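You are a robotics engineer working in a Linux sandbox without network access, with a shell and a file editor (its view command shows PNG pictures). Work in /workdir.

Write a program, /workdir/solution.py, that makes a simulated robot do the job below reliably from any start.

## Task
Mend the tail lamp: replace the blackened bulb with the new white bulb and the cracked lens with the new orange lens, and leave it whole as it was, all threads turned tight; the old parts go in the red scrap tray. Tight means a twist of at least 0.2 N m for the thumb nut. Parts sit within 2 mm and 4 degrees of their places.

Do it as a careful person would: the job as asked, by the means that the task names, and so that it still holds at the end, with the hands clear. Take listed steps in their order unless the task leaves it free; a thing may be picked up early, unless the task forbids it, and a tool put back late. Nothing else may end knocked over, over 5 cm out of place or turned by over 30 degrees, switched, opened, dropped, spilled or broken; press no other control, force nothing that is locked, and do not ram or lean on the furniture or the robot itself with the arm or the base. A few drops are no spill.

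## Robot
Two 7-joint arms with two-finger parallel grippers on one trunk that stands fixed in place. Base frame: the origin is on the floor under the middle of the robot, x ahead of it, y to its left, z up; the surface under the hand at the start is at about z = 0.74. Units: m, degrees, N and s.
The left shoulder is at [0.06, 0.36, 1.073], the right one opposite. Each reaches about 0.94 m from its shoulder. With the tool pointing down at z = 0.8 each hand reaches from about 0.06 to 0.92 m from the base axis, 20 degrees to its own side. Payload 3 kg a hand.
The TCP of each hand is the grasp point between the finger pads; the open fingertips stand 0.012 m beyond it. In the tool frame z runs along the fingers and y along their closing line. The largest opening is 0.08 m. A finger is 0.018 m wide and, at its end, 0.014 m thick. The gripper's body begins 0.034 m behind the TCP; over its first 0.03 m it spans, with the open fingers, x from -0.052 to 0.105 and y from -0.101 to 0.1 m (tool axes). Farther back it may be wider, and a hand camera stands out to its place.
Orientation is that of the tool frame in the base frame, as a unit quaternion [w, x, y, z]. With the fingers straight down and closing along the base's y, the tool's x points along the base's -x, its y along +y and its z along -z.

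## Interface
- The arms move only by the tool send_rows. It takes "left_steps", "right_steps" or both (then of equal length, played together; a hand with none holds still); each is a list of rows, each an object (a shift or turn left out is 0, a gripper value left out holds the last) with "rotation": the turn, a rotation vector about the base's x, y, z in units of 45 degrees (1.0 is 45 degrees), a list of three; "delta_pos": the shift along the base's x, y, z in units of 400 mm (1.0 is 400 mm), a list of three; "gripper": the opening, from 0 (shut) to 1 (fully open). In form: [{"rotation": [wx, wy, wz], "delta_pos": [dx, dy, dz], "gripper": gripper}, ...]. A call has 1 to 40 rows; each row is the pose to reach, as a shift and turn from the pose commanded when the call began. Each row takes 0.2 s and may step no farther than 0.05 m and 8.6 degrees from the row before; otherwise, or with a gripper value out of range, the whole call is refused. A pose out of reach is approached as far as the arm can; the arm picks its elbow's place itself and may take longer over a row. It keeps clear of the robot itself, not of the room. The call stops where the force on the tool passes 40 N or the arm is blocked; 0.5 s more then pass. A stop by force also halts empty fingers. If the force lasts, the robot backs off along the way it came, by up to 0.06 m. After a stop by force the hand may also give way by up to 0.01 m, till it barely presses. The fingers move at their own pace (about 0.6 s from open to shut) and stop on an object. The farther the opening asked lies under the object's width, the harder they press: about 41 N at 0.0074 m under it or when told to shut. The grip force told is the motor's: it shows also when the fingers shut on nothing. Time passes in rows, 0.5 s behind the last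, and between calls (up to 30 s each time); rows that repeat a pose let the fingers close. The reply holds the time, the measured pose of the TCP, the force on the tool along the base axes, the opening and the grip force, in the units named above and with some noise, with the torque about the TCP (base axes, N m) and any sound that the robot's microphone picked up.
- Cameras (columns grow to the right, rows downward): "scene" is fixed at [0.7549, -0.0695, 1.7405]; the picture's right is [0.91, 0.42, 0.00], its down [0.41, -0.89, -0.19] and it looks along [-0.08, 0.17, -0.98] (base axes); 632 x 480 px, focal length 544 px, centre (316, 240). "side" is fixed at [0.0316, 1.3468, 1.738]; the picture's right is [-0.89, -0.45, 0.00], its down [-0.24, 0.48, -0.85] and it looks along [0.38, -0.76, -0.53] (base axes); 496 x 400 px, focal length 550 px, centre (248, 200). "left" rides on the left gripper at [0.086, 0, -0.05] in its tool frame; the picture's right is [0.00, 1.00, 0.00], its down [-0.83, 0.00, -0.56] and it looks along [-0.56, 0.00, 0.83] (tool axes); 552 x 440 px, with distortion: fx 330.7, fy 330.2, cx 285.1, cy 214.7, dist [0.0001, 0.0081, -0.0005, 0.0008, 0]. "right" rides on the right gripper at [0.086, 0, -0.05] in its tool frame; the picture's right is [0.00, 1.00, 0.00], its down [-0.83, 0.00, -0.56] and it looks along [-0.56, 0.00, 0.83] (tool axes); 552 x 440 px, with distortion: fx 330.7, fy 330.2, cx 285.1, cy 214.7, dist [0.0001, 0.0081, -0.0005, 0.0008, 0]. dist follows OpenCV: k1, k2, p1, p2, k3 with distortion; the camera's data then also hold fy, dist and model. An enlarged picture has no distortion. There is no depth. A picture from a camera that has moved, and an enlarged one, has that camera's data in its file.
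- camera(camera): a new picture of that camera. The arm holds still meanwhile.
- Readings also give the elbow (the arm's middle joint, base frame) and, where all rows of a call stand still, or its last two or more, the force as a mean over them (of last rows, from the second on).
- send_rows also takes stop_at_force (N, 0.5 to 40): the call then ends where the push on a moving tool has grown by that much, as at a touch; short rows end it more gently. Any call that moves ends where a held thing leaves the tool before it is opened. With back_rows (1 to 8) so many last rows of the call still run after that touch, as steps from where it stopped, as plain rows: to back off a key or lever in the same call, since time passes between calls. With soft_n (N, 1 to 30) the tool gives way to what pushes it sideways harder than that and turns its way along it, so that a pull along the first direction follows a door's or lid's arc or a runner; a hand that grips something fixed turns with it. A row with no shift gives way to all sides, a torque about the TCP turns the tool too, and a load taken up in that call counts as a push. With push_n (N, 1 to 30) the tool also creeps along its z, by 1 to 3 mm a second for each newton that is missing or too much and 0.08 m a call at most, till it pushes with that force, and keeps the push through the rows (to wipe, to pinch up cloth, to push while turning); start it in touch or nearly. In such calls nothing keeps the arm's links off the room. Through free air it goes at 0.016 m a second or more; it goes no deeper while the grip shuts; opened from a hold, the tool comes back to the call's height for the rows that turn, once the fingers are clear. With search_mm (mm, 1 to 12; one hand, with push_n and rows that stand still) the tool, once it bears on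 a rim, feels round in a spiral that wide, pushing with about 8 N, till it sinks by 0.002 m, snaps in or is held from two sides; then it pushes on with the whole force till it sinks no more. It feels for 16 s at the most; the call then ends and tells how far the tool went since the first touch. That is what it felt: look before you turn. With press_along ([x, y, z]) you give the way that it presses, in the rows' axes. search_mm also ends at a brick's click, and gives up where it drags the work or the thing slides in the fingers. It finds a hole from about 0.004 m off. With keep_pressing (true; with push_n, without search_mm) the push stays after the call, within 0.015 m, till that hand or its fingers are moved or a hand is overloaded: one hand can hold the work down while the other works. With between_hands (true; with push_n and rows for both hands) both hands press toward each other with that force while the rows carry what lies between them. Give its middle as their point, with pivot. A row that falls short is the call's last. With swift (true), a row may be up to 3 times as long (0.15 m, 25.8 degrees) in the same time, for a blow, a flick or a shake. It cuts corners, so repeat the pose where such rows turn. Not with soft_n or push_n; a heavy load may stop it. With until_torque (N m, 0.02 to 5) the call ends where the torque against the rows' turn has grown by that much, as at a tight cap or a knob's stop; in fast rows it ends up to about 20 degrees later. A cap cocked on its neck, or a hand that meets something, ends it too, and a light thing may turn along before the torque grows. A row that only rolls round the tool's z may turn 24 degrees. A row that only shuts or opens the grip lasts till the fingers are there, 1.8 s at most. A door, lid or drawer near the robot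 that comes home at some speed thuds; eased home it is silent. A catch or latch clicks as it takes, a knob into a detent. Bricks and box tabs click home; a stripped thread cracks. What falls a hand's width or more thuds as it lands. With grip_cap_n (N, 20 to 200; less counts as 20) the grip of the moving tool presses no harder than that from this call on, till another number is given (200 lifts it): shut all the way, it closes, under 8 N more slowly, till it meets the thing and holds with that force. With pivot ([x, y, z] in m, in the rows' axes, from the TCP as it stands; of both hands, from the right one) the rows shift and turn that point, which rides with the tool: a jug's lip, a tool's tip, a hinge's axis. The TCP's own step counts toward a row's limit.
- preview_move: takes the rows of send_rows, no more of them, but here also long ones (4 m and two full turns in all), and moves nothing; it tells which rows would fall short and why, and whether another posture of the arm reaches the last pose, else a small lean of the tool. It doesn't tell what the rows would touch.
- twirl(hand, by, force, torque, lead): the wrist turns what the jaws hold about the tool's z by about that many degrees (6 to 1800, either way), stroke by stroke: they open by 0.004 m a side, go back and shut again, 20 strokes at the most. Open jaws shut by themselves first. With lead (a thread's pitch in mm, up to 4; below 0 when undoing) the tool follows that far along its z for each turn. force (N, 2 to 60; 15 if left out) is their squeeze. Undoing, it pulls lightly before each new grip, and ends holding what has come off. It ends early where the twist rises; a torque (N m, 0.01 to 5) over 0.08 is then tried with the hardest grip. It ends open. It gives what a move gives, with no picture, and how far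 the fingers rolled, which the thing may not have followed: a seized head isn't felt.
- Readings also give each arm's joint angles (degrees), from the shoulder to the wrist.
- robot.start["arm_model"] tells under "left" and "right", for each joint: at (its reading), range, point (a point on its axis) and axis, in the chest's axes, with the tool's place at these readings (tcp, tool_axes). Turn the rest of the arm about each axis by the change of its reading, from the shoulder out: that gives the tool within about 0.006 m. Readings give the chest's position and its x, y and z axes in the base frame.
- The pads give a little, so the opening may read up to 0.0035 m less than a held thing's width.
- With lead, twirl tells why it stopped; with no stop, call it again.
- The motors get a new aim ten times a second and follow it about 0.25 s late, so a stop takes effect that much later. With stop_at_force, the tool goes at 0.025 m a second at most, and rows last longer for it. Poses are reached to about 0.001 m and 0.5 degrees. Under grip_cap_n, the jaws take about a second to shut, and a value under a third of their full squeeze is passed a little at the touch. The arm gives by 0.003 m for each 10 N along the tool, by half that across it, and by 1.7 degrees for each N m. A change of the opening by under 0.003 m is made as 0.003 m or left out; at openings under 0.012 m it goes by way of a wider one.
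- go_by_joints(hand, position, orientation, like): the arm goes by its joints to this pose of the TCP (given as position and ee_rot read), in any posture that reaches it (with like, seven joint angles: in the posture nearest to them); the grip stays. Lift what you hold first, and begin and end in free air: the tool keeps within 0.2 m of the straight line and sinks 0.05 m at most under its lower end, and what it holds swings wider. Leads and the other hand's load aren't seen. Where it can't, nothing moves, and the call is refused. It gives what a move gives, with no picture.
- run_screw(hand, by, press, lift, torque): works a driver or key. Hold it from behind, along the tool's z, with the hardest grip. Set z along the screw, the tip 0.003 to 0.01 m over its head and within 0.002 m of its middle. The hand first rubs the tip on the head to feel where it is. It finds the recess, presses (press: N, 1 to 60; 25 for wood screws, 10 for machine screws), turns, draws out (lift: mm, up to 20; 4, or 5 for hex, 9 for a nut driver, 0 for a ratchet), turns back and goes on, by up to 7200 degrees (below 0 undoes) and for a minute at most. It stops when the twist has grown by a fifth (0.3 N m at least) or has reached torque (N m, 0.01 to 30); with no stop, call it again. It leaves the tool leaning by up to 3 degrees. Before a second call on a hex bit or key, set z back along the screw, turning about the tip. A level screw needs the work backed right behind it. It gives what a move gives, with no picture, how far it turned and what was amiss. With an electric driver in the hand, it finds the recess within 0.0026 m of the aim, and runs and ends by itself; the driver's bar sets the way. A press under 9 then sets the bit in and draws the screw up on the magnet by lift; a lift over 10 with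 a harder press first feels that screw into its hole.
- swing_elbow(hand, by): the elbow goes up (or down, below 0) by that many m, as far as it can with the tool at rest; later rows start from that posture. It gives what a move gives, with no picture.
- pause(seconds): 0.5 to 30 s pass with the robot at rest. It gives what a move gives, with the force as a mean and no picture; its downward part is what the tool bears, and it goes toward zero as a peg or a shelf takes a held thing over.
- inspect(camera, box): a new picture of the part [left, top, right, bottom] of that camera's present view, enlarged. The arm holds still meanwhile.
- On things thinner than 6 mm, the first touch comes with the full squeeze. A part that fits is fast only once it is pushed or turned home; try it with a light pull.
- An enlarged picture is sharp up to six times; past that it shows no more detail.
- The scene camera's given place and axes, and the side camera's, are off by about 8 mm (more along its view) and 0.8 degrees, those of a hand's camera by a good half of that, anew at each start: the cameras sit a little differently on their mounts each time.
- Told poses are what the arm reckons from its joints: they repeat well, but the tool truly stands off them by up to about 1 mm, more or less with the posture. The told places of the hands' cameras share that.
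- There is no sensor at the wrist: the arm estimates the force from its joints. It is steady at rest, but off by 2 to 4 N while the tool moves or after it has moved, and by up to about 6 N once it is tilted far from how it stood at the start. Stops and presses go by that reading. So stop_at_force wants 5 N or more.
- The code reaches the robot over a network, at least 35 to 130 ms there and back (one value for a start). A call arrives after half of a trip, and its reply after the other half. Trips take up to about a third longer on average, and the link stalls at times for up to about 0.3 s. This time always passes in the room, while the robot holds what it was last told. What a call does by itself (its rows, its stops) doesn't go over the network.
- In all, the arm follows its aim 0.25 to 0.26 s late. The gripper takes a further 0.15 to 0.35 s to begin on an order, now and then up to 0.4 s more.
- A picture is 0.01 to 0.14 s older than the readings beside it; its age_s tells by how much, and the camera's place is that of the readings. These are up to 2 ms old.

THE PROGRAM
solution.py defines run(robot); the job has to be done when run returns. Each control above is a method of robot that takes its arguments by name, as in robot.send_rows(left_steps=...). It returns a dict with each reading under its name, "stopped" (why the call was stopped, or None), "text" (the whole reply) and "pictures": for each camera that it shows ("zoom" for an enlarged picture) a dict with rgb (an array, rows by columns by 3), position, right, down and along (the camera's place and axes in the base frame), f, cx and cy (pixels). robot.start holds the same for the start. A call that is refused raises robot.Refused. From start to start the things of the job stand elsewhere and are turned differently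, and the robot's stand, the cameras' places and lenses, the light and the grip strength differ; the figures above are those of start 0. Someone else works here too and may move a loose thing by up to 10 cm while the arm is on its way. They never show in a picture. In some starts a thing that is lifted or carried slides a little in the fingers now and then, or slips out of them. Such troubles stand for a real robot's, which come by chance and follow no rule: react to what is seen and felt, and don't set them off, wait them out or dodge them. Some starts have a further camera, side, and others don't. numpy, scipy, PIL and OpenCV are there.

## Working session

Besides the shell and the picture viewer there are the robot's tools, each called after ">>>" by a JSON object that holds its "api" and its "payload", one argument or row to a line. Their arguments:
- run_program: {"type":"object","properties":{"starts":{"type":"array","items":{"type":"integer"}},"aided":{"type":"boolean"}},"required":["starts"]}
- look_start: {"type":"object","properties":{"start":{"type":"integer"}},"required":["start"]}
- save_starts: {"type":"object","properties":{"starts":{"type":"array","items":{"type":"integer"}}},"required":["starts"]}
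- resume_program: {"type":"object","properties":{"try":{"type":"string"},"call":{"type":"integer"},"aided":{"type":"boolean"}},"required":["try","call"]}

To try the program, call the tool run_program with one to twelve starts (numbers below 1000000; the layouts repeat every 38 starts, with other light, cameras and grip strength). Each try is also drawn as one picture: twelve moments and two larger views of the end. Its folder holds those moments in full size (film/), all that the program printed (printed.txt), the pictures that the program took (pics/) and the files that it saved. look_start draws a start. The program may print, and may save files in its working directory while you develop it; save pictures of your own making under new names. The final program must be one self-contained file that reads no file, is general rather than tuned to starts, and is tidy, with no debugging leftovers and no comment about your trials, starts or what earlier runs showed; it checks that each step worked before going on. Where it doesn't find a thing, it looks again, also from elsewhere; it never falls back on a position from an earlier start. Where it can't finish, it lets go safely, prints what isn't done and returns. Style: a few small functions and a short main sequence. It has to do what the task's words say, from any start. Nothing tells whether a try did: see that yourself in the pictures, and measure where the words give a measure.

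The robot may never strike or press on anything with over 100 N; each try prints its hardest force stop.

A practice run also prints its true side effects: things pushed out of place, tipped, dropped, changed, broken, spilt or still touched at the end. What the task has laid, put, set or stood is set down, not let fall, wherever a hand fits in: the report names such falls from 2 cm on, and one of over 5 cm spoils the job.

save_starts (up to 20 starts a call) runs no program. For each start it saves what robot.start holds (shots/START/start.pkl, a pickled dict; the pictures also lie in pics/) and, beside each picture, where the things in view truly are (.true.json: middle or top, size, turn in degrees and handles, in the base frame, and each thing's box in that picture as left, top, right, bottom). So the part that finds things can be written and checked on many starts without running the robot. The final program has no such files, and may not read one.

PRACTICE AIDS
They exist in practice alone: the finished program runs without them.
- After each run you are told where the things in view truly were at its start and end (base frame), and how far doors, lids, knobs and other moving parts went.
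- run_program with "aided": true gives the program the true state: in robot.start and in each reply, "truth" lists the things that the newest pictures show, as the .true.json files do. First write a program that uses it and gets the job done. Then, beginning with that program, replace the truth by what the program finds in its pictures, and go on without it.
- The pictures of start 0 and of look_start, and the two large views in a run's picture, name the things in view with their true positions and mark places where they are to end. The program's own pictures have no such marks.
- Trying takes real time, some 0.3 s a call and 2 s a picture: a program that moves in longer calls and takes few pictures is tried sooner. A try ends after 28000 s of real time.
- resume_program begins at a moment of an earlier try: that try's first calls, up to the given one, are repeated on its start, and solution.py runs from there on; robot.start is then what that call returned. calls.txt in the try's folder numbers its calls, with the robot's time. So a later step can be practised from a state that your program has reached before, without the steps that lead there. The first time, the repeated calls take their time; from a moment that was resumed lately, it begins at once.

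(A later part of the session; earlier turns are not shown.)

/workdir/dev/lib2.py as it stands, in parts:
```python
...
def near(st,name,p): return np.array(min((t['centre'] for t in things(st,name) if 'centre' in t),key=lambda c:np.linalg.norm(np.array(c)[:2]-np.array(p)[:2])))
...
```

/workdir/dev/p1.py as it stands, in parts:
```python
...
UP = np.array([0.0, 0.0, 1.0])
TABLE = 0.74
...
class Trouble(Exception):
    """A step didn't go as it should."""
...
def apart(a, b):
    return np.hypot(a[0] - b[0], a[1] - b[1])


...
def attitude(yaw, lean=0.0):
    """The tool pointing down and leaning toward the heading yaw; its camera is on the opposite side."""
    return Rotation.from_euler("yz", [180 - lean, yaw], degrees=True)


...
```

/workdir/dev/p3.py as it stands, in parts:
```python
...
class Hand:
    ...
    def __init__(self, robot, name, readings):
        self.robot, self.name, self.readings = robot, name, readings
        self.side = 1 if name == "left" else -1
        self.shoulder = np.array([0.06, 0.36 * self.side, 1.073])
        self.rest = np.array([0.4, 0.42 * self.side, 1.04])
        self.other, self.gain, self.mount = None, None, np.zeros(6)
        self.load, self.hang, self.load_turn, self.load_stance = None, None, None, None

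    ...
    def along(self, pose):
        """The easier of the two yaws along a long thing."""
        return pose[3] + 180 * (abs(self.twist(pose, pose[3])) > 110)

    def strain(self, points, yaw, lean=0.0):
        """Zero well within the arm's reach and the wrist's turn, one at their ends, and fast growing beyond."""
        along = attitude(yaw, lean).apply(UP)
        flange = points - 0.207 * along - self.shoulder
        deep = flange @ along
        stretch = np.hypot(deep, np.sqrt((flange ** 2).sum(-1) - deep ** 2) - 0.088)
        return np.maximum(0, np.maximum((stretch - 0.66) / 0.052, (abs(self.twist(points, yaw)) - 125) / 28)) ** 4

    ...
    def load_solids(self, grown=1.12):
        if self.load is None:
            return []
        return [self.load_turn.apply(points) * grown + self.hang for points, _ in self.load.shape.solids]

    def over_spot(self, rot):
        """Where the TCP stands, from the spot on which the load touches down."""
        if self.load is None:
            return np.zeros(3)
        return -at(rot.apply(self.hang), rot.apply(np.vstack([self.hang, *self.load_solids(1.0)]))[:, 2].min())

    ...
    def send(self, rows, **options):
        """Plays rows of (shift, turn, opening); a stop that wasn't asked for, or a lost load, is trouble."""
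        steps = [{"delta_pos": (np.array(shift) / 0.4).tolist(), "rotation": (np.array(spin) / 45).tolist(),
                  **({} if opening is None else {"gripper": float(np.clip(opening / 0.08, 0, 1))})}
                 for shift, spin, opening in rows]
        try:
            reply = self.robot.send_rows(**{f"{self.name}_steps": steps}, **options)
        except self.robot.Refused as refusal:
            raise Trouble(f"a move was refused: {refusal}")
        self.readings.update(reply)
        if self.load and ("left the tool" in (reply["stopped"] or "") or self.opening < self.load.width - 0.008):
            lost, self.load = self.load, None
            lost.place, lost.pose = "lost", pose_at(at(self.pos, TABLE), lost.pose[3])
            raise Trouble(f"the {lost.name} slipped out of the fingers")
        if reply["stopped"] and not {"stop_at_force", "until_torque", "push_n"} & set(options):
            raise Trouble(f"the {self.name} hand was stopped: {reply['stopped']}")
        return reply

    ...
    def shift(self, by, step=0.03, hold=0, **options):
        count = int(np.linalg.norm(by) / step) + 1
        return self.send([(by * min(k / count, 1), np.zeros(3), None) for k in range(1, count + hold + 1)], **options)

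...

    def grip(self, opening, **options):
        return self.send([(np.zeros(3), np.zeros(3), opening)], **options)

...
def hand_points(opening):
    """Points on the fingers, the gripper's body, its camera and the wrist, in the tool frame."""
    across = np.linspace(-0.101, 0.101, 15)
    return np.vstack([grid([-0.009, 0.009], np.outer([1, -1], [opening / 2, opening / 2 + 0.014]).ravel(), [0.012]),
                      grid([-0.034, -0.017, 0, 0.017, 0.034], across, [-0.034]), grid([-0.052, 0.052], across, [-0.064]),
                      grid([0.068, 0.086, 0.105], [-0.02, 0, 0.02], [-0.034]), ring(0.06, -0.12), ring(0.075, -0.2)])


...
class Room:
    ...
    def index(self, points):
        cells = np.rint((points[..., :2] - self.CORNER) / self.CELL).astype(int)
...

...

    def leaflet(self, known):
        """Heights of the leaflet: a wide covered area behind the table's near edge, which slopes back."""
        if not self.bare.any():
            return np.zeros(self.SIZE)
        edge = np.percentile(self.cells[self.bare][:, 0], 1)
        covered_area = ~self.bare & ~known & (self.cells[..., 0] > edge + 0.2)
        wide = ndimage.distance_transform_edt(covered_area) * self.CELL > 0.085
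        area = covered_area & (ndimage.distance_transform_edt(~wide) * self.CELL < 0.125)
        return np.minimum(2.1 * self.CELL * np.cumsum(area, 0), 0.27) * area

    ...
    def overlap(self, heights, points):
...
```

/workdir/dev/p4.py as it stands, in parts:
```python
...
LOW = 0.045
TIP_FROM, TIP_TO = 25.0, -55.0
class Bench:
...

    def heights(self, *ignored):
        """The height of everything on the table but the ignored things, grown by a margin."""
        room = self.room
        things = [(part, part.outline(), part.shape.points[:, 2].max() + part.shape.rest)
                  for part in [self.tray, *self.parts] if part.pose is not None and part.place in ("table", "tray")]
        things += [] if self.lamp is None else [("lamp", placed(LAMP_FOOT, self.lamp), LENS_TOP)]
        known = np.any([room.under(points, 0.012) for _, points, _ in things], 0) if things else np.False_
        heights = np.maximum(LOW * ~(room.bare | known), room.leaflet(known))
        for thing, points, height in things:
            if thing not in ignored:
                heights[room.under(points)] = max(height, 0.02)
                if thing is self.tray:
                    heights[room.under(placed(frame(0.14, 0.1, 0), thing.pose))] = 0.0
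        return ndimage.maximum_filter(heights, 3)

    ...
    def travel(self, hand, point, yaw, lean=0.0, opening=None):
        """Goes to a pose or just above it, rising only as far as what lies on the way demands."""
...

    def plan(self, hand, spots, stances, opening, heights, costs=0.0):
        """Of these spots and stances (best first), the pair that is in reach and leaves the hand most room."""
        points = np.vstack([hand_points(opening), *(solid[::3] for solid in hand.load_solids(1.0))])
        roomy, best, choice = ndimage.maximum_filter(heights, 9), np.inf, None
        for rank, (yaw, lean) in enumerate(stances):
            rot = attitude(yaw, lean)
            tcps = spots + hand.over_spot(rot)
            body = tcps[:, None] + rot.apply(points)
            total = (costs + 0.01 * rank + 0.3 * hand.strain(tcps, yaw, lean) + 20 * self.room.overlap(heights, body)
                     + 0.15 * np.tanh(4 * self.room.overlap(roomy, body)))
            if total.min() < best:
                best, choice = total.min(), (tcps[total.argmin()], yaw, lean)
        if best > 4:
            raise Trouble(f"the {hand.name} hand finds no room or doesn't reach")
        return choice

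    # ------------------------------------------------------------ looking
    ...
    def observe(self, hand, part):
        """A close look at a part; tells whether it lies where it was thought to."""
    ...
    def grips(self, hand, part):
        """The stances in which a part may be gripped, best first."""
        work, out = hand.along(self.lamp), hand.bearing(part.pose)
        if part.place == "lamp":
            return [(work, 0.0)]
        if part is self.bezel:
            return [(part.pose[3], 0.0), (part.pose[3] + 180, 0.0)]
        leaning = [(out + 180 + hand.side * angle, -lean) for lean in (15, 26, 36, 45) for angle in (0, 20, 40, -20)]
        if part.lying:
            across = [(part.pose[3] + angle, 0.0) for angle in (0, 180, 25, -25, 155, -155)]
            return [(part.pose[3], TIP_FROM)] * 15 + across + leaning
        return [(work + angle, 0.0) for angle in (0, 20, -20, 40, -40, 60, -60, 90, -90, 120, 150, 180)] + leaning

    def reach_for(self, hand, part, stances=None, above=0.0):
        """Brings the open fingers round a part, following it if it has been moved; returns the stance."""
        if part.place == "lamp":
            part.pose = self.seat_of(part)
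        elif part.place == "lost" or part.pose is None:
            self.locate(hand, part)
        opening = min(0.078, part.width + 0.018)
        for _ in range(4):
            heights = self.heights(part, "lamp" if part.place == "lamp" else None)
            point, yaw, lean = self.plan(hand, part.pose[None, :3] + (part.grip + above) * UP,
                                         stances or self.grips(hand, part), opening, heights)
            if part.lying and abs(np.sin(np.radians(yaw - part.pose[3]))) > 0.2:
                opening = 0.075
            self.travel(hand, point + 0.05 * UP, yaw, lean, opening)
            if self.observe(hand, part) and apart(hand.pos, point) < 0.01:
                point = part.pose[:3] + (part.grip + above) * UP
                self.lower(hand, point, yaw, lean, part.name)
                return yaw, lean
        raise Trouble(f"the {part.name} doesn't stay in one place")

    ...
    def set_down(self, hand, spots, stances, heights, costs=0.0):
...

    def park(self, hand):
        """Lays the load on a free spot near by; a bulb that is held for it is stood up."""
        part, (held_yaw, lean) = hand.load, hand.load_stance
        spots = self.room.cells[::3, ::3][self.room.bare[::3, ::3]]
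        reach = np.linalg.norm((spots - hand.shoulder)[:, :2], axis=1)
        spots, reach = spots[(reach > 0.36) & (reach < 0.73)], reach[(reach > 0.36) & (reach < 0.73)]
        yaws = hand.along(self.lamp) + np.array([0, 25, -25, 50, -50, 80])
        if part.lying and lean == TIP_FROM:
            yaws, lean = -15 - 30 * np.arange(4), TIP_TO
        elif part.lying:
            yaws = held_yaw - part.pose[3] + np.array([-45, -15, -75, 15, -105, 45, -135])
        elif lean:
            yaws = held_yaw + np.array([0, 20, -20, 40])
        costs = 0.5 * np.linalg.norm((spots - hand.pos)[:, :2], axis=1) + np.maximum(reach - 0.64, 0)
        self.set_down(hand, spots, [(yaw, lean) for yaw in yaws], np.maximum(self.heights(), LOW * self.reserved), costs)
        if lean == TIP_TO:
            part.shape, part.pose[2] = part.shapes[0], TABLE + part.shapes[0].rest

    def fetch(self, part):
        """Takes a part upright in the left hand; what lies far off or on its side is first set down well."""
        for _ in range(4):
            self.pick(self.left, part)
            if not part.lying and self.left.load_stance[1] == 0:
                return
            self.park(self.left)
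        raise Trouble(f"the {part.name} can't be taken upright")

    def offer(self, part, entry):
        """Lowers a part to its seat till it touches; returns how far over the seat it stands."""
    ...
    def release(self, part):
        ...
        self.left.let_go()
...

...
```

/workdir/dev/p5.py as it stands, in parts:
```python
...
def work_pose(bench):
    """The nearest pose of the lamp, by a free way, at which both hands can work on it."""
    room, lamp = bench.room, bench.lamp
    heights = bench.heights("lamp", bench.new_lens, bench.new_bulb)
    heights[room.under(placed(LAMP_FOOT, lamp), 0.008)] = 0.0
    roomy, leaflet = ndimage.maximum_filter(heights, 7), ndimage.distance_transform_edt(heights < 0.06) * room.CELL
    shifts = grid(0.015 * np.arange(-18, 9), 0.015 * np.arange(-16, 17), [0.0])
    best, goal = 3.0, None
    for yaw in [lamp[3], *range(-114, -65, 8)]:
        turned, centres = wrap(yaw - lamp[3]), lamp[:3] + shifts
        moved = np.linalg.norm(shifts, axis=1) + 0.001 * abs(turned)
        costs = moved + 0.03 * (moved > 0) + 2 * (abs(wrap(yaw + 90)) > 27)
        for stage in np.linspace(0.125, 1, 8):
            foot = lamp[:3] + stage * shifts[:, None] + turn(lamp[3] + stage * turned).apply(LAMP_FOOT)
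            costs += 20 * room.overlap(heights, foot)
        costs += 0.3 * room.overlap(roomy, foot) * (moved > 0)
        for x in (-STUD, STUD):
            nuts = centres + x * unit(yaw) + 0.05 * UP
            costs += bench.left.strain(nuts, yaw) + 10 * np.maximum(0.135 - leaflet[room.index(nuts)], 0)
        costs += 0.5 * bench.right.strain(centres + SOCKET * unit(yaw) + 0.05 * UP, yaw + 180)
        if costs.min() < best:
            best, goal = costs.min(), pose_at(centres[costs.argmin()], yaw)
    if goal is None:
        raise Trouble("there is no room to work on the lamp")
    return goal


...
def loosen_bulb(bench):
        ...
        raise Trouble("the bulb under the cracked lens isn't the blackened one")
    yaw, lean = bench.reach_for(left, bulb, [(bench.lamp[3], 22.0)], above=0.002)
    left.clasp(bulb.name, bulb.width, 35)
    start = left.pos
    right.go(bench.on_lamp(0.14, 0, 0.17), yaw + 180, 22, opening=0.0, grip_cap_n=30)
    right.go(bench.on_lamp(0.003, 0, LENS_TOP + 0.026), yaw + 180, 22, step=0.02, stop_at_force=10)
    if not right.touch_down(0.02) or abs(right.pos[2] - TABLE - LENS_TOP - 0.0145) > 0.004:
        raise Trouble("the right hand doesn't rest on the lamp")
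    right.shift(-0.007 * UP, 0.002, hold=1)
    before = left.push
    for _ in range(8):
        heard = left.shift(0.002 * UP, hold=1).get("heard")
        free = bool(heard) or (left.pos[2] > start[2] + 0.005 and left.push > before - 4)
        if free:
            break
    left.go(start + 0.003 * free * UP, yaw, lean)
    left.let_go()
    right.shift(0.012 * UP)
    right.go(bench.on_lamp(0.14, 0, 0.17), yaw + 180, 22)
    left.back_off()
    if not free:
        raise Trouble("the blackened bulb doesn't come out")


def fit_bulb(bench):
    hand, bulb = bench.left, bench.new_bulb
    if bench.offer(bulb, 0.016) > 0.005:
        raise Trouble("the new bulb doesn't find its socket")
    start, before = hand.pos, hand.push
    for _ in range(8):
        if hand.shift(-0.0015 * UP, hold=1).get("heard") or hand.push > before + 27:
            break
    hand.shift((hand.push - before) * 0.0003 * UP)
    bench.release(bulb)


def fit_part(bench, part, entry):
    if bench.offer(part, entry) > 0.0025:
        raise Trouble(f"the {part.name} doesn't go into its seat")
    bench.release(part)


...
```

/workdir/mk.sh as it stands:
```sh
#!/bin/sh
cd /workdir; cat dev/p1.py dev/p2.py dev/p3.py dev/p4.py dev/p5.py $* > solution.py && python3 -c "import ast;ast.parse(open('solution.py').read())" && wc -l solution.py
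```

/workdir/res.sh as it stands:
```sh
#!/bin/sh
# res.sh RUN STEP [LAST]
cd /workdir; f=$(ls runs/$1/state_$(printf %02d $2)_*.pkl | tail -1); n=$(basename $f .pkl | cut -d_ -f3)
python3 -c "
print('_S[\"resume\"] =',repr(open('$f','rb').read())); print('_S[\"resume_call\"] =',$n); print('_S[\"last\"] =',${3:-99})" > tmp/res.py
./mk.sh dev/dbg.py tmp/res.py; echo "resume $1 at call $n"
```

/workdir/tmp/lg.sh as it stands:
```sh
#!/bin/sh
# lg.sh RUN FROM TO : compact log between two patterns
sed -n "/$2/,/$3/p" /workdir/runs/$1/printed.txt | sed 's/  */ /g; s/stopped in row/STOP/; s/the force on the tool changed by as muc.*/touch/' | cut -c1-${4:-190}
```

View /workdir/tmp/m.png

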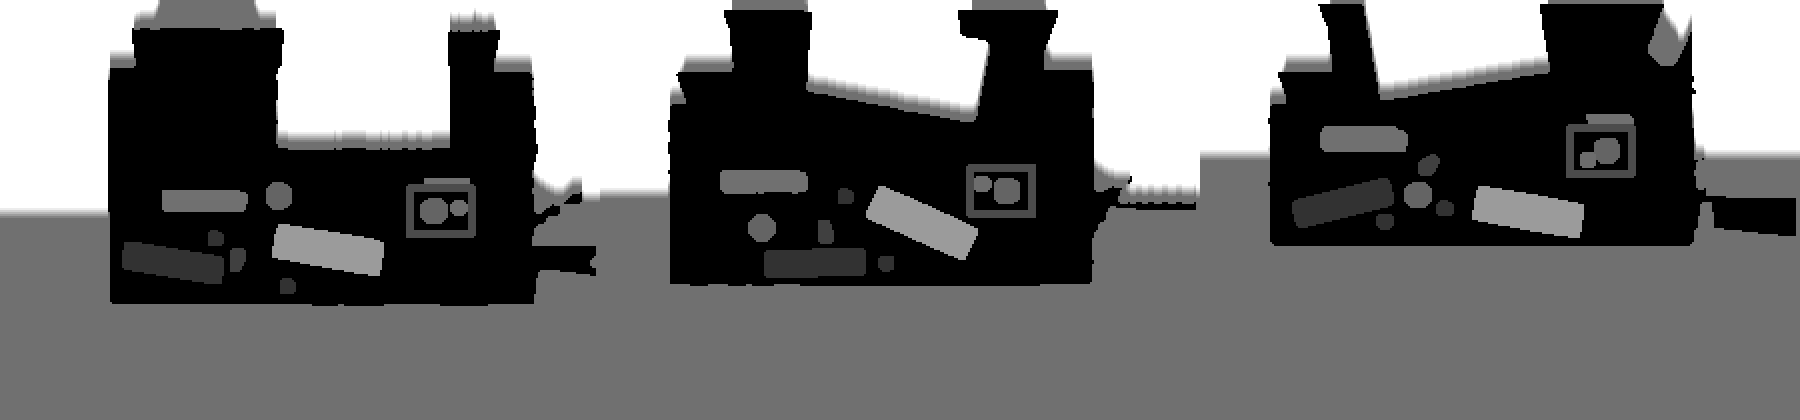

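```bash
cd /workdir && python3 - <<'EOF'
import re
def sub(f,a,b,n=1):
    s=open(f).read(); assert s.count(a)>=1,(f,a); open(f,'w').write(s.replace(a,b) if n==0 else s.replace(a,b,n))
p3,p4,p5='dev/p3.py','dev/p4.py','dev/p5.py'
sub(p3,"self.other, self.gain, self.mount = None, None, np.zeros(6)","self.other, self.gain, self.mount, self.heard = None, None, np.zeros(6), \"\"")
sub(p3,"        self.readings.update(reply)\n","        self.readings.update(reply)\n        self.heard += str(reply.get(\"heard\") or \"\")\n")
sub(p3,'''    def leaflet(self, known):''','''    def past_edge(self, depth):
        """The cells that lie at least so far behind the table's near edge."""
        return self.cells[..., 0] > depth + (np.percentile(self.cells[self.bare][:, 0], 1) if self.bare.any() else np.inf)

    def leaflet(self, known):''')
sub(p3,'''        if not self.bare.any():
            return np.zeros(self.SIZE)
        edge = np.percentile(self.cells[self.bare][:, 0], 1)
        covered_area = ~self.bare & ~known & (self.cells[..., 0] > edge + 0.2)
''','''        covered_area = ~self.bare & ~known & self.past_edge(0.2)
''')
sub(p4,'''    def heights(self, *ignored):
        """The height of everything on the table but the ignored things, grown by a margin."""''','''    def heights(self, *ignored):
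        """The height of everything on the table but the ignored things, grown by a margin."""''')
sub(p4,"heights = np.maximum(LOW * ~(room.bare | known), room.leaflet(known))","heights = np.maximum(LOW * (room.past_edge(0.005) & ~room.bare & ~known), room.leaflet(known))")
sub(p4,'''    def plan(self, hand, spots, stances, opening, heights, costs=0.0):
        """Of these spots and stances (best first), the pair that is in reach and leaves the hand most room."""
        points = np.vstack([hand_points(opening), *(solid[::3] for solid in hand.load_solids(1.0))])
        roomy, best, choice = ndimage.maximum_filter(heights, 9), np.inf, None
        for rank, (yaw, lean) in enumerate(stances):
            rot = attitude(yaw, lean)
            tcps = spots + hand.over_spot(rot)
            body = tcps[:, None] + rot.apply(points)
            total = (costs + 0.01 * rank + 0.3 * hand.strain(tcps, yaw, lean) + 20 * self.room.overlap(heights, body)
                     + 0.15 * np.tanh(4 * self.room.overlap(roomy, body)))
            if total.min() < best:
                best, choice = total.min(), (tcps[total.argmin()], yaw, lean)
        if best > 4:
            raise Trouble(f"the {hand.name} hand finds no room or doesn't reach")
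        return choice
''','''    def cramp(self, hand, tcps, stance, points, heights):
        """How ill a stance suits each of these places: by reach, by what it would hit and by what is near."""
        body = tcps[:, None] + attitude(*stance).apply(points)
        return (0.3 * hand.strain(tcps, *stance) + 20 * self.room.overlap(heights, body)
                + 0.15 * np.tanh(4 * self.room.overlap(ndimage.maximum_filter(heights, 9), body)))

    def plan(self, hand, spots, stances, opening, heights, costs=0.0):
        """Of these spots and stances (best first), the pair that is in reach and leaves the hand most room."""
        points = np.vstack([hand_points(opening), *(solid[::3] for solid in hand.load_solids(1.0))])
        tcps = [spots + hand.over_spot(attitude(*stance)) for stance in stances]
        totals = costs + np.array([self.cramp(hand, tcps[rank], stance, points, heights) + 0.01 * rank
                                   for rank, stance in enumerate(stances)])
        if totals.min() > 4:
            raise Trouble(f"the {hand.name} hand finds no room or doesn't reach")
        rank, spot = np.unravel_index(totals.argmin(), totals.shape)
        return tcps[rank][spot], *stances[rank]
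''')
sub(p4,"return [(part.pose[3], TIP_FROM)] * 15 + across + leaning","return [(part.pose[3], TIP_FROM)] + across + leaning")
sub(p4,'''            point, yaw, lean = self.plan(hand, part.pose[None, :3] + (part.grip + above) * UP,
                                         stances or self.grips(hand, part), opening, heights)
''','''            choices = stances or self.grips(hand, part)
            point, yaw, lean = self.plan(hand, part.pose[None, :3] + (part.grip + above) * UP, choices, opening, heights,
                                         np.array([[0.4 * (lean != TIP_FROM)] for _, lean in choices]))
''')
s=open(p4).read()
a=s.index("    def park(self, hand):"); b=s.index("    def fetch(self, part):")
s=s[:a]+'''    def park(self, hand):
        """Lays the load on a free spot near by; a lying bulb is stood up, or else laid so that it can be."""
        part, (held_yaw, lean) = hand.load, hand.load_stance
        heights = np.maximum(self.heights(), LOW * self.reserved)
        reach = np.linalg.norm((self.room.cells - hand.shoulder)[..., :2], axis=2)
        inside = ndimage.minimum_filter(self.room.bare, 11) & (reach > 0.36) & (reach < 0.73)
        spots, reach = (cells[::3, ::3][inside[::3, ::3]] for cells in (self.room.cells, reach))
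        costs = 0.5 * np.linalg.norm((spots - hand.pos)[:, :2], axis=1) + np.maximum(reach - 0.64, 0)
        yaws = (held_yaw if lean else hand.along(self.lamp)) + np.array([0, 25, -25, 50, -50, 80])
        if part.lying and lean == TIP_FROM:
            yaws, lean = -15 - 30 * np.arange(7), TIP_TO
        elif part.lying:
            yaws = held_yaw + 30 * np.array([0, 1, -1, 2, -2, 3, -3, 4, -4, 5, -5, 6])
            costs = costs + [self.cramp(hand, spots + 0.015 * UP, (part.pose[3] + yaw - held_yaw, TIP_FROM),
                                        hand_points(0.06), heights) for yaw in yaws]
        elif part is self.bezel:
            heights = np.maximum(heights, 0.02 * ~self.room.past_edge(0.01))
        self.set_down(hand, spots, [(yaw, lean) for yaw in yaws], heights, costs)
        if lean == TIP_TO:
            part.shape, part.pose[2] = part.shapes[0], TABLE + part.shapes[0].rest

'''+s[b:]
open(p4,'w').write(s)
sub(p5,'''    heights = bench.heights("lamp", bench.new_lens, bench.new_bulb)
''','''    heights = np.maximum(bench.heights("lamp", bench.new_lens, bench.new_bulb), LOW * ~room.past_edge(0.01))
''')
sub(p5,'''    right.shift(-0.007 * UP, 0.002, hold=1)
    before = left.push
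''','''    right.press(24, 0.003)
    before = left.push
''')
sub(p5,"    right.shift(0.012 * UP)\n","    right.shift(0.025 * UP, 0.008)\n")
sub(p3,'''    def grip(self, opening, **options):''','''    def press(self, force, step):
        """Bears down step by step till it pushes so much harder, or something snaps; returns the push gained."""
        before = self.push
        for _ in range(12):
            if self.push < before + force and "snap" not in self.heard:
                self.shift(-step * UP, hold=1)
        return self.push - before

    def grip(self, opening, **options):''')
s=open(p5).read()
a=s.index("def fit_bulb(bench):"); b=s.index("def fit_part(")
s=s[:a]+'''def fit_bulb(bench):
    hand, bulb = bench.left, bench.new_bulb
    hand.heard = ""
    if bench.offer(bulb, 0.016) > 0.005:
        raise Trouble("the new bulb doesn't find its socket")
    hand.shift(hand.press(28, 0.0015) * 0.0004 * UP)
    if "snap" not in hand.heard:
        raise Trouble("the new bulb doesn't snap home")
    bench.release(bulb)


'''+s[b:]
open(p5,'w').write(s)
EOF
sed -i 's/^def plan(self, hand, spots, stances, opening, heights, costs=0.0):/def plan(self, hand, spots, stances, opening, heights, costs=0.0):/' dev/dbg.py
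./res.sh 021_start13 6; grep -n "" runs/021_start13/calls.txt | sed -n '150,155p' | cut -c1-150
```

```text
1279 solution.py
resume 021_start13 at call 152
150:150 391.7 s send_rows
151:151 393.3 s send_rows
152:152 393.4 s camera
153:153 394.4 s send_rows
154:154 396.9 s send_rows
155:155 400.7 s send_rows
```

>>> {"api": "resume_program", "payload": {
  "try": "021_start13",
  "call": 152,
  "aided": true
}}

```text
start 13: the program ran to its end; ended at 620 s after 171 calls; force stops 0; side effects: none; picture: runs/022_start13/film.png
truly, at the start (base frame, m): tail lamp body middle [0.814, 0.099, 0.766], turned -102.0 degrees; orange lens middle [0.708, 0.304, 0.76], turned -3.0 degrees; red lens middle [0.814, 0.099, 0.782], turned -102.0 degrees; white lens middle [0.802, 0.039, 0.782], turned -102.0 degrees; chrome bezel middle [0.814, 0.099, 0.773], turned -102.0 degrees; white bulb middle [0.785, 0.278, 0.751], turned -99.0 degrees; thumb nut middle [0.836, 0.203, 0.786], turned -102.0 degrees; thumb nut middle [0.793, -0.004, 0.786], turned -102.0 degrees; cracked lens middle [0.827, 0.16, 0.782], turned -102.0 degrees; red scrap tray inside top [0.82, -0.155, 0.744], turned -90.0 degrees; red scrap tray middle [0.82, -0.155, 0.755], turned -90.0 degrees; drilled block middle [0.84, 0.435, 0.749], turned -90.0 degrees
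truly, at the end (base frame, m): tail lamp body middle [0.668, 0.025, 0.766], turned -100.0 degrees; orange lens middle [0.708, 0.304, 0.76], turned -3.0 degrees; red lens middle [0.668, 0.025, 0.782], turned -100.0 degrees; white lens middle [0.657, -0.036, 0.782], turned -100.0 degrees; chrome bezel middle [0.69, 0.49, 0.745], turned -76.0 degrees; white bulb middle [0.624, 0.289, 0.751], turned -99.0 degrees; thumb nut middle [0.676, 0.235, 0.747], turned -110.0 degrees; thumb nut middle [0.645, 0.385, 0.747], turned -122.0 degrees; blackened bulb middle [0.793, -0.125, 0.766], turned -89.0 degrees; cracked lens middle [0.811, -0.172, 0.764], turned -165.0 degrees; red scrap tray inside top [0.818, -0.155, 0.744], turned -90.0 degrees
b [0.6008 0.3074 0.771 ] [0. 0. 0.] m 0.01 moved [ 3.1 -3.6  0. ] ('ERR', [-23.2, 18.4], 0.751, -99.0, 80) 
 602.7 #308    fit measure new bulb [0.5492 0.2059 0.753 ] [71.8  0.   0. ] m 0.24 moved [-0.5 -0.1  0. ] ('ERR', [-74.8, -83.1], 0.751, -99.0, 80) 
 604.6 #310    fit measure new bulb [0.6058 0.2936 0.771 ] [0. 0. 0.] m 0.48 moved [-1.9 -0.5  0. ] ('ERR', [-18.2, 4.6], 0.751, -99.0, 80) 
 604.6 #310    fit measure new bulb [0.6167 0.2942 0.753 ] [318.4   0.    0. ] m 0.90 moved [-2.5 -0.8  0. ] ('ERR', [-7.3, 5.2], 0.751, -99.0, 80) 
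 604.6    plan reach_for [0.6167 0.2942 0.759 ] 318.4 25.0
 606.6 #312    fit measure new bulb [0.6049 0.3063 0.771 ] [0. 0. 0.] m 0.06 moved [ 3.2 -2.9  0. ] ('ERR', [-19.1, 17.3], 0.751, -99.0, 80) 
 606.6 #312    fit measure new bulb [0.5989 0.3134 0.771 ] [0. 0. 0.] m 0.09 moved [1.2 2.1 0. ] ('ERR', [-25.1, 24.4], 0.751, -99.0, 80) 
 609.2 #314    fit measure new bulb [0.6065 0.2939 0.771 ] [0. 0. 0.] m 0.43 moved [-1.2 -1.   0. ] ('ERR', [-17.5, 4.9], 0.751, -99.0, 80) 
 609.2 #314    fit measure new bulb [0.6173 0.2944 0.753 ] [310.9   0.    0. ] m 0.59 moved [-3.4 -0.8  0. ] ('ERR', [-6.7, 5.4], 0.751, -99.0, 80) 
 609.2    plan reach_for [0.6173 0.2944 0.759 ] 310.9 25.0
 612.1 #316    fit measure new bulb [0.6041 0.3086 0.771 ] [0. 0. 0.] m 0.10 moved [ 1.8 -0.8  0. ] ('ERR', [-19.9, 19.6], 0.751, -99.0, 80) 
 612.1 #316    fit measure new bulb [0.6038 0.3093 0.771 ] [0. 0. 0.] m 0.11 moved [ 5.5 -5.   0. ] ('ERR', [-20.2, 20.3], 0.751, -99.0, 80) 
 612.1 #316    fit measure new bulb [0.5527 0.2083 0.753 ] [65.9  0.   0. ] m 0.12 moved [-0.6 -2.5  0. ] ('ERR', [-71.3, -80.7], 0.751, -99.0, 80) 
 614.2 #318    fit measure new bulb [0.6063 0.2937 0.771 ] [0. 0. 0.] m 0.48 moved [-2.  -0.6  0. ] ('ERR', [-17.7, 4.7], 0.751, -99.0, 80) 
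 614.2 #318    fit measure new bulb [0.6169 0.2944 0.753 ] [316.8   0.    0. ] m 0.83 moved [-2.9 -0.9  0. ] ('ERR', [-7.1, 5.4], 0.751, -99.0, 80) 
fit_bulb: the new bulb doesn't stay in one place
 615.1 #319 r grip<let_go<recover [ 0.3995 -0.4208  1.0401] [-0. -0.] F [-0.6, 1.0, 1.2] Tz 0.01 w 0.0799 j3 -14  
 615.8 #320 l grip<let_go<recover [0.5626 0.3012 0.9502] [-6.5 -0.1] F [0.0, -0.5, -0.3] Tz -0.28 w 0.0796 j3 -41  
=====  615.8 #320 <lambda> []
 618.5 #323 by joints left [28.4, -43.1, -37.0, 155.5, -27.2, 63.6, 12.1] -> [-4.4, -35.2, -5.6, 156.8, -3.8, 58.1, -7.0] None
=====  620.2 #323 <lambda> []
Not done: fit_bulb, fit_part, fit_part, screw_on, screw_on, put_lamp_back
```

```bash
cd /workdir; tmp/lg.sh 022_start13 "=====.*loosen" "=====.*scrap" 200 | grep -v fit; tmp/lg.sh 022_start13 "=====.*fit_bulb" "=====.*lambda" 200 | head -40; ls runs/022_start13/pics | tail -30 | tr '\n' ' '
```

```text
===== 394.4 #153 loosen_bulb []
 403.2 plan reach_for [0.6794 0.084 0.785 ] -100.5 22.0
 409.6 #163 l go<lower<reach_for [0.6796 0.0853 0.7862] [-100.5 21.8] F [-1.2, 0.6, 1.1] Tz 0.03 w 0.0418 j3 20 
 411.8 #165 l grip<clasp<loosen_bulb [0.6791 0.0852 0.785 ] [-100.5 21.8] F [-1.2, 1.0, 0.4] Tz -0.2 w 0.0241 j3 20 
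 414.7 #166 r go<loosen_bulb<attempt [ 0.6423 -0.1132 0.9102] [79.7 22.1] F [0.8, 1.4, 2.1] Tz 0.08 w 0.0 j3 3 
 422.0 #167 r go<loosen_bulb<attempt [0.668 0.021 0.8275] [79.6 22.1] F [1.3, 2.1, 2.0] Tz 0.13 w 0.0 j3 10 
 424.3 #168 r shift<touch_down<loosen_bulb [0.6686 0.0211 0.8168] [79.4 22.1] F [0.4, 1.0, 2.7] Tz 0.13 w 0.0 j3 14 STOP 9 (right hand): touch
 425.3 #169 r shift<press<loosen_bulb [0.6688 0.0213 0.8166] [79.6 22.2] F [-0.9, 0.8, 7.2] Tz 0.12 w 0.0 j3 14 
 426.2 #170 r shift<press<loosen_bulb [0.6688 0.0213 0.8166] [79.6 22.2] F [-3.7, -0.5, 13.1] Tz 0.1 w 0.0 j3 14 
 427.2 #171 r shift<press<loosen_bulb [0.6689 0.0213 0.8166] [79.7 22.2] F [-5.9, -1.6, 18.6] Tz 0.1 w 0.0 j3 14 
 428.1 #172 r shift<press<loosen_bulb [0.6689 0.0213 0.8165] [79.7 22.2] F [-8.1, -2.6, 23.8] Tz 0.11 w 0.0 j3 14 
 429.1 #173 r shift<press<loosen_bulb [0.669 0.0214 0.8165] [79.6 22. ] F [-10.0, -3.8, 29.4] Tz 0.09 w 0.0 j3 14 
 430.1 #174 l shift<loosen_bulb<attempt [0.6788 0.0854 0.7851] [-100.6 21.8] F [3.7, 0.9, -4.1] Tz -0.19 w 0.0241 j3 20 
 431.1 #175 l shift<loosen_bulb<attempt [0.6788 0.0854 0.7851] [-100.6 21.8] F [5.5, 0.3, -8.1] Tz -0.18 w 0.0241 j3 20 
 432.0 #176 l shift<loosen_bulb<attempt [0.6788 0.0855 0.7851] [-100.6 21.8] F [7.5, -0.5, -12.4] Tz -0.19 w 0.0241 j3 20 
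 433.7 #177 l shift<loosen_bulb<attempt [0.6791 0.0853 0.7929] [-100.5 21.8] F [-1.2, 0.7, -0.9] Tz -0.04 w 0.0241 j3 20 ['heard: pop']
 435.6 #179 l grip<let_go<loosen_bulb [0.6788 0.0848 0.7878] [-100.5 21.8] F [-1.3, 1.8, 1.2] Tz -0.04 w 0.0401 j3 20 
 437.8 #180 r shift<loosen_bulb<attempt [0.6676 0.0216 0.8269] [79.6 22. ] F [2.1, 1.1, 2.7] Tz 0.17 w 0.0 j3 14 
 440.4 #182 l shift<back_off<loosen_bulb [0.6804 0.0917 0.8314] [-100.5 21.8] F [-1.0, 1.0, 0.3] Tz -0.12 w 0.0401 j3 21 
===== 440.4 #182 scrap ['blackened bulb']
===== 475.8 #206 fit_bulb []
 484.8 #210 fit track lamp [0.6684 0.0237 0.74 ] [-100.5 0. 0. ] m 0.91 moved [-0.6 -2.3 0. ] ('ERR', [0.4, -1.3], 0.766, -100.0, 0) 
 484.8 plan reach_for [0.7783 0.283 0.759 ] 315.8 0.0
 488.1 #212 fit measure new bulb [0.7661 0.2962 0.771 ] [0. 0. 0.] m 0.26 moved [-0.2 2.7 0. ] ('ERR', [-18.9, 18.2], 0.751, -99.0, 80) 
 488.1 #212 fit measure new bulb [0.7766 0.2833 0.753 ] [319.5 0. 0. ] m 0.88 moved [-4.7 3.4 0. ] ('ERR', [-8.4, 5.3], 0.751, -99.0, 80) 
 492.9 #216 l go<lower<reach_for [0.7766 0.2839 0.7605] [-44.2 -0.1] F [0.2, 0.2, 2.7] Tz -0.33 w 0.0419 j3 -3 
 495.3 #218 l grip<clasp<pick [0.7767 0.2834 0.7591] [-44.3 -0.1] F [-0.1, 0.8, 1.2] Tz -0.24 w 0.0238 j3 -3 
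 496.1 #219 l shift<pick<fetch [0.776 0.2831 0.7837] [-44.2 -0.2] F [1.0, 0.4, 0.5] Tz -0.25 w 0.0238 j3 -3 
 496.1 plan set_down [0.615 0.295 0.7591] 315.8 0.0
 500.4 #221 l go<set_down<park [0.6155 0.2958 0.7672] [-44.3 0.3] F [-1.6, 0.1, 2.1] Tz -0.25 w 0.0238 j3 -3 
 502.4 #222 l shift<touch_down<set_down [0.6154 0.2962 0.7597] [-44.3 0.3] F [-0.7, 0.6, 3.5] Tz -0.25 w 0.0238 j3 -3 STOP 7 (left hand): touch
 503.5 #223 l grip<let_go<set_down [0.6154 0.2962 0.7596] [-44.3 0.3] F [-0.4, 0.5, 3.0] Tz -0.26 w 0.0398 j3 -3 
 504.5 #224 l shift<back_off<set_down [0.6155 0.2953 0.8046] [-44.3 0.4] F [0.2, 0.1, 0.8] Tz -0.42 w 0.0398 j3 -3 
 504.5 plan reach_for [0.6154 0.2962 0.759 ] 319.5 25.0
 505.9 #226 fit measure new bulb [0.5983 0.314 0.771 ] [0. 0. 0.] m 0.08 moved [-2.1 2.8 0. ] ('ERR', [-25.7, 25.0], 0.751, -99.0, 80) 
 505.9 #226 fit measure new bulb [0.5978 0.3081 0.771 ] [0. 0. 0.] m 0.03 moved [ 1.4 -2.1 0. ] ('ERR', [-26.2, 19.1], 0.751, -99.0, 80) 
 507.8 #228 fit measure new bulb [0.6057 0.2936 0.771 ] [0. 0. 0.] m 0.44 moved [-1.6 -0.6 0. ] ('ERR', [-18.3, 4.6], 0.751, -99.0, 80) 
 507.8 #228 fit measure new bulb [0.6165 0.294 0.753 ] [316.4 0. 0. ] m 0.76 moved [-2.9 -0.2 0. ] ('ERR', [-7.5, 5.0], 0.751, -99.0, 80) 
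 507.8 plan reach_for [0.6165 0.294 0.759 ] 316.4 25.0
 510.5 #230 fit measure new bulb [0.6048 0.3061 0.771 ] [0. 0. 0.] m 0.04 moved [ 3.3 -2.9 0. ] ('ERR', [-19.2, 17.1], 0.751, -99.0, 80) 
 510.5 #230 fit measure new bulb [0.5993 0.3127 0.771 ] [0. 0. 0.] m 0.09 moved [1.8 1.7 0. ] ('ERR', [-24.7, 23.7], 0.751, -99.0, 80) 
 510.5 #230 fit measure new bulb [0.5574 0.1762 0.753 ] [87.1 0. 0. ] m 0.23 moved [1.9 0.1 0. ] ('ERR', [-66.6, -112.8], 0.751, -99.0, 80) 
 513.2 #232 fit measure new bulb [0.6058 0.294 0.771 ] [0. 0. 0.] m 0.41 moved [-1.9 -1. 0. ] ('ERR', [-18.2, 5.0], 0.751, -99.0, 80) 
 513.2 #232 fit measure new bulb [0.6167 0.2943 0.753 ] [319.6 0. 0. ] m 0.93 moved [-2.2 2.3 0. ] ('ERR', [-7.3, 5.3], 0.751, -99.0, 80) 
 513.2 plan reach_for [0.6167 0.2943 0.759 ] 319.6 25.0
 515.3 #234 fit measure new bulb [0.6045 0.3058 0.771 ] [0. 0. 0.] m 0.08 moved [ 2.8 -3.5 0. ] ('ERR', [-19.5, 16.8], 0.751, -99.0, 80) 
 515.3 #234 fit measure new bulb [0.5987 0.3134 0.771 ] [0. 0. 0.] m 0.09 moved [0.9 2.1 0. ] ('ERR', [-25.3, 24.4], 0.751, -99.0, 80) 
 515.3 #234 fit measure new bulb [0.5485 0.2423 0.753 ] [280.2 0. 0. ] m 0.16 moved [-4.3 -0. 0. ] ('ERR', [-75.5, -46.7], 0.751, -99.0, 80) 
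 517.2 #236 fit measure new bulb [0.605 0.2934 0.771 ] [0. 0. 0.] m 0.48 moved [-1.2 -1.4 0. ] ('ERR', [-19.0, 4.4], 0.751, -99.0, 80) 
 517.2 #236 fit measure new bulb [0.6164 0.2939 0.753 ] [318.1 0. 0. ] m 0.86 moved [-4.3 1.6 0. ] ('ERR', [-7.6, 4.9], 0.751, -99.0, 80) 
 517.2 plan reach_for [0.6164 0.2939 0.759 ] 318.1 25.0
 520.4 #238 fit measure new bulb [0.6051 0.3058 0.771 ] [0. 0. 0.] m 0.09 moved [ 3.7 -3.2 0. ] ('ERR', [-18.9, 16.8], 0.751, -99.0, 80) 
 520.4 #238 fit measure new bulb [0.5985 0.3132 0.771 ] [0. 0. 0.] m 0.14 moved [1.1 2.3 0. ] ('ERR', [-25.5, 24.2], 0.751, -99.0, 80) 
 520.4 #238 fit measure new bulb [0.5491 0.1838 0.753 ] [76. 0. 0.] m 0.30 moved [-3.3 -1.2 0. ] ('ERR', [-74.9, -105.2], 0.751, -99.0, 80) 
 522.3 #240 fit measure new bulb [0.6062 0.294 0.771 ] [0. 0. 0.] m 0.44 moved [-2.2 -1.4 0. ] ('ERR', [-17.8, 5.0], 0.751, -99.0, 80) 
 522.3 #240 fit measure new bulb [0.6171 0.2944 0.753 ] [311.8 0. 0. ] m 0.59 moved [-3.4 -0.6 0. ] ('ERR', [-6.9, 5.4], 0.751, -99.0, 80) 
fit_bulb: the new bulb doesn't stay in one place
 523.9 #241 r grip<let_go<recover [ 0.3993 -0.4206 1.0402] [-0. -0.] F [0.8, 1.6, 0.2] Tz -0.04 w 0.0799 j3 -14 
 524.7 #242 l grip<let_go<recover [0.562 0.3005 0.9497] [-7. -0.2] F [-0.6, 0.6, 1.1] Tz -0.38 w 0.0799 j3 -21 
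 527.9 #244 fit track lamp [0.6685 0.0231 0.74 ] [-100.4 0. 0. ] m 0.94 moved [ 0.1 -0.6 0. ] ('ERR', [0.5, -1.9], 0.766, -100.0, 0) 
329_left.json 329_left.png 331_left.json 331_left.png 333_left.json 333_left.png 335_left.json 335_left.png 337_left.json 337_left.png 339_left.json 339_left.png 343_left.json 343_left.png 345_left.json 345_left.png 347_left.json 347_left.png 350_left.json 350_left.png 352_left.json 352_left.png 354_left.json 354_left.png 356_left.json 356_left.png 358_left.json 358_left.png 360_left.json 360_left.png 
```

```bash
cd /workdir && ls runs/022_start13/pics/*.png | awk -F/ '{print $NF}' | tr '\n' ' '; cat tmp/mont.py | head -20; cat tmp/tr.py | head -40
```

```text
186_right.png 191_left.png 193_left.png 223_right.png 225_right.png 227_right.png 243_right.png 247_left.png 250_left.png 264_left.png 266_left.png 268_left.png 270_left.png 273_left.png 275_left.png 277_left.png 279_left.png 283_left.png 285_left.png 287_left.png 289_left.png 291_left.png 293_left.png 296_left.png 298_left.png 302_left.png 304_left.png 306_left.png 308_left.png 310_left.png 312_left.png 314_left.png 316_left.png 318_left.png 323_left.png 325_left.png 327_left.png 329_left.png 331_left.png 333_left.png 335_left.png 337_left.png 339_left.png 343_left.png 345_left.png 347_left.png 350_left.png 352_left.png 354_left.png 356_left.png 358_left.png 360_left.png import sys,cv2,numpy as np,glob
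def mont(files,out,cols=3,w=None):
    ims=[cv2.imread(f) for f in files]
    h0,w0=ims[0].shape[:2]
    w=w or w0; h=int(h0*w/w0)
    o=[]
    for f,im in zip(files,ims):
        im=cv2.resize(im,(w,h),interpolation=cv2.INTER_AREA)
        cv2.putText(im,f.split('/')[-1][:-4],(3,14),0,0.5,(0,255,255),1)
        o.append(im)
    while len(o)%cols: o.append(o[0]*0)
    cv2.imwrite(out,np.vstack([np.hstack(o[i:i+cols]) for i in range(0,len(o),cols)]))
if __name__=='__main__':
    mont(sys.argv[3:],'/workdir/tmp/m.png',int(sys.argv[1]),int(sys.argv[2]))
import json,glob,pickle,numpy as np
def truth(s):
    out={}
    for f in sorted(glob.glob(f'/workdir/shots/{s}/pics/*.true.json')):
        for t in json.load(open(f))['things']:
            key=(t['name'],tuple(t.get('centre',t.get('top'))))
            out[key]=t
    return list(out.values())
def start(s): return pickle.load(open(f'/workdir/shots/{s}/start.pkl','rb'))
```

```bash
cd /workdir && P=runs/022_start13/pics; python3 tmp/mont.py 2 552 $P/250_left.png $P/264_left.png $P/266_left.png $P/268_left.png
```

```text
(no output)
```

View /workdir/tmp/m.png

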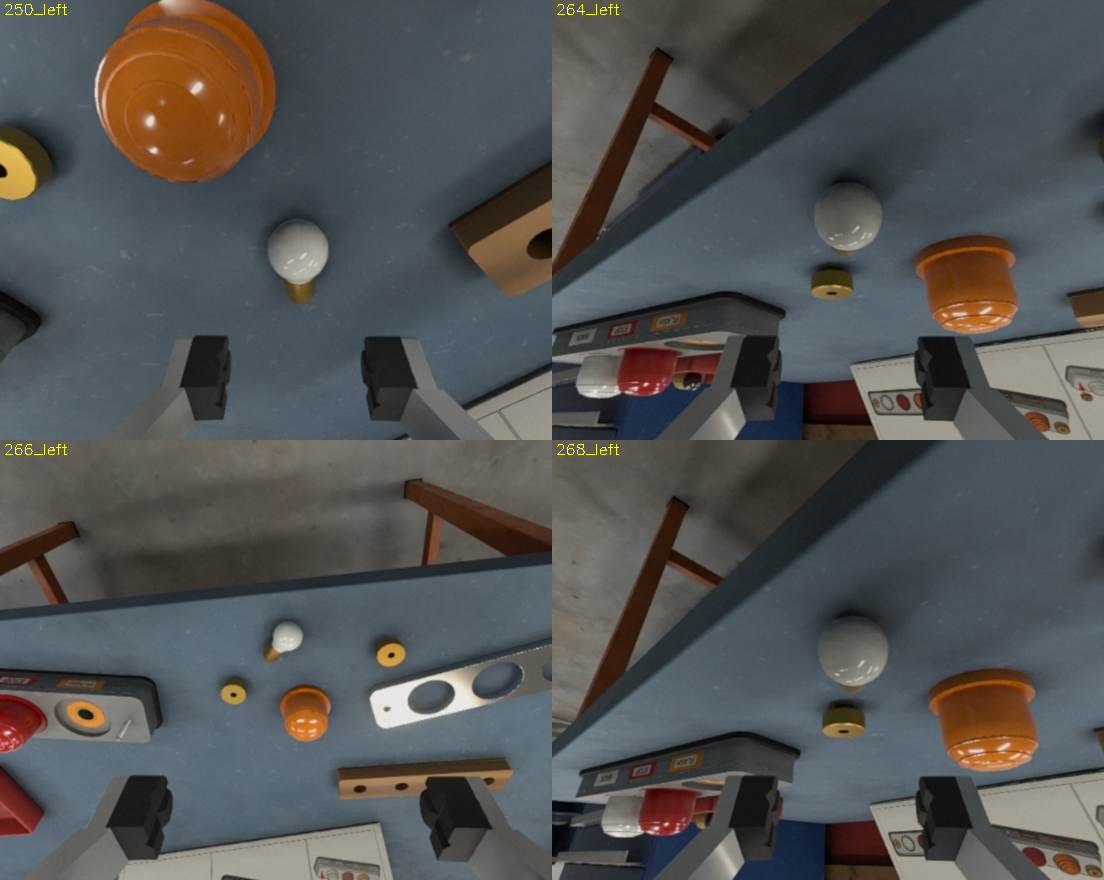

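```bash
cd /workdir && cat > tmp/ed.py <<'EOF'
p1,p2,p3,p4,p5,dbg=['/workdir/dev/%s.py'%k for k in ('p1','p2','p3','p4','p5','dbg')]
def sub(f,a,b):
    s=open(f).read(); assert s.count(a)==1,(f,s.count(a),a); open(f,'w').write(s.replace(a,b))
def between(f,a,b,new):
    s=open(f).read(); i=s.index(a); j=s.index(b,i) if b else len(s); open(f,'w').write(s[:i]+new+s[j:])
EOF
python3 - <<'EOF'
exec(open('/workdir/tmp/ed.py').read())
sub(p4,'''            self.travel(hand, point + 0.05 * UP, yaw, lean, opening)
            if self.observe(hand, part) and apart(hand.pos, point) < 0.01:
                point = part.pose[:3] + (part.grip + above) * UP
''','''            self.travel(hand, point + 0.05 * UP, yaw, lean * (lean != TIP_FROM), opening)
            turned = yaw - part.pose[3]
            if self.observe(hand, part) and apart(hand.pos, point) < 0.01:
                point = part.pose[:3] + (part.grip + above) * UP
                yaw = part.pose[3] + turned if part.shape.period else yaw
''')
EOF
./res.sh 022_start13 8; sed -n '205,208p' runs/022_start13/calls.txt; grep -c "" runs/022_start13/calls.txt; head -3 runs/022_start13/calls.txt
```

```text
1281 solution.py
resume 022_start13 at call 206
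205 475.8 s send_rows
206 475.8 s camera
207 477.6 s send_rows
208 480.3 s send_rows
323
1 0.9 s send_rows
2 3.9 s send_rows
3 6.0 s send_rows
```

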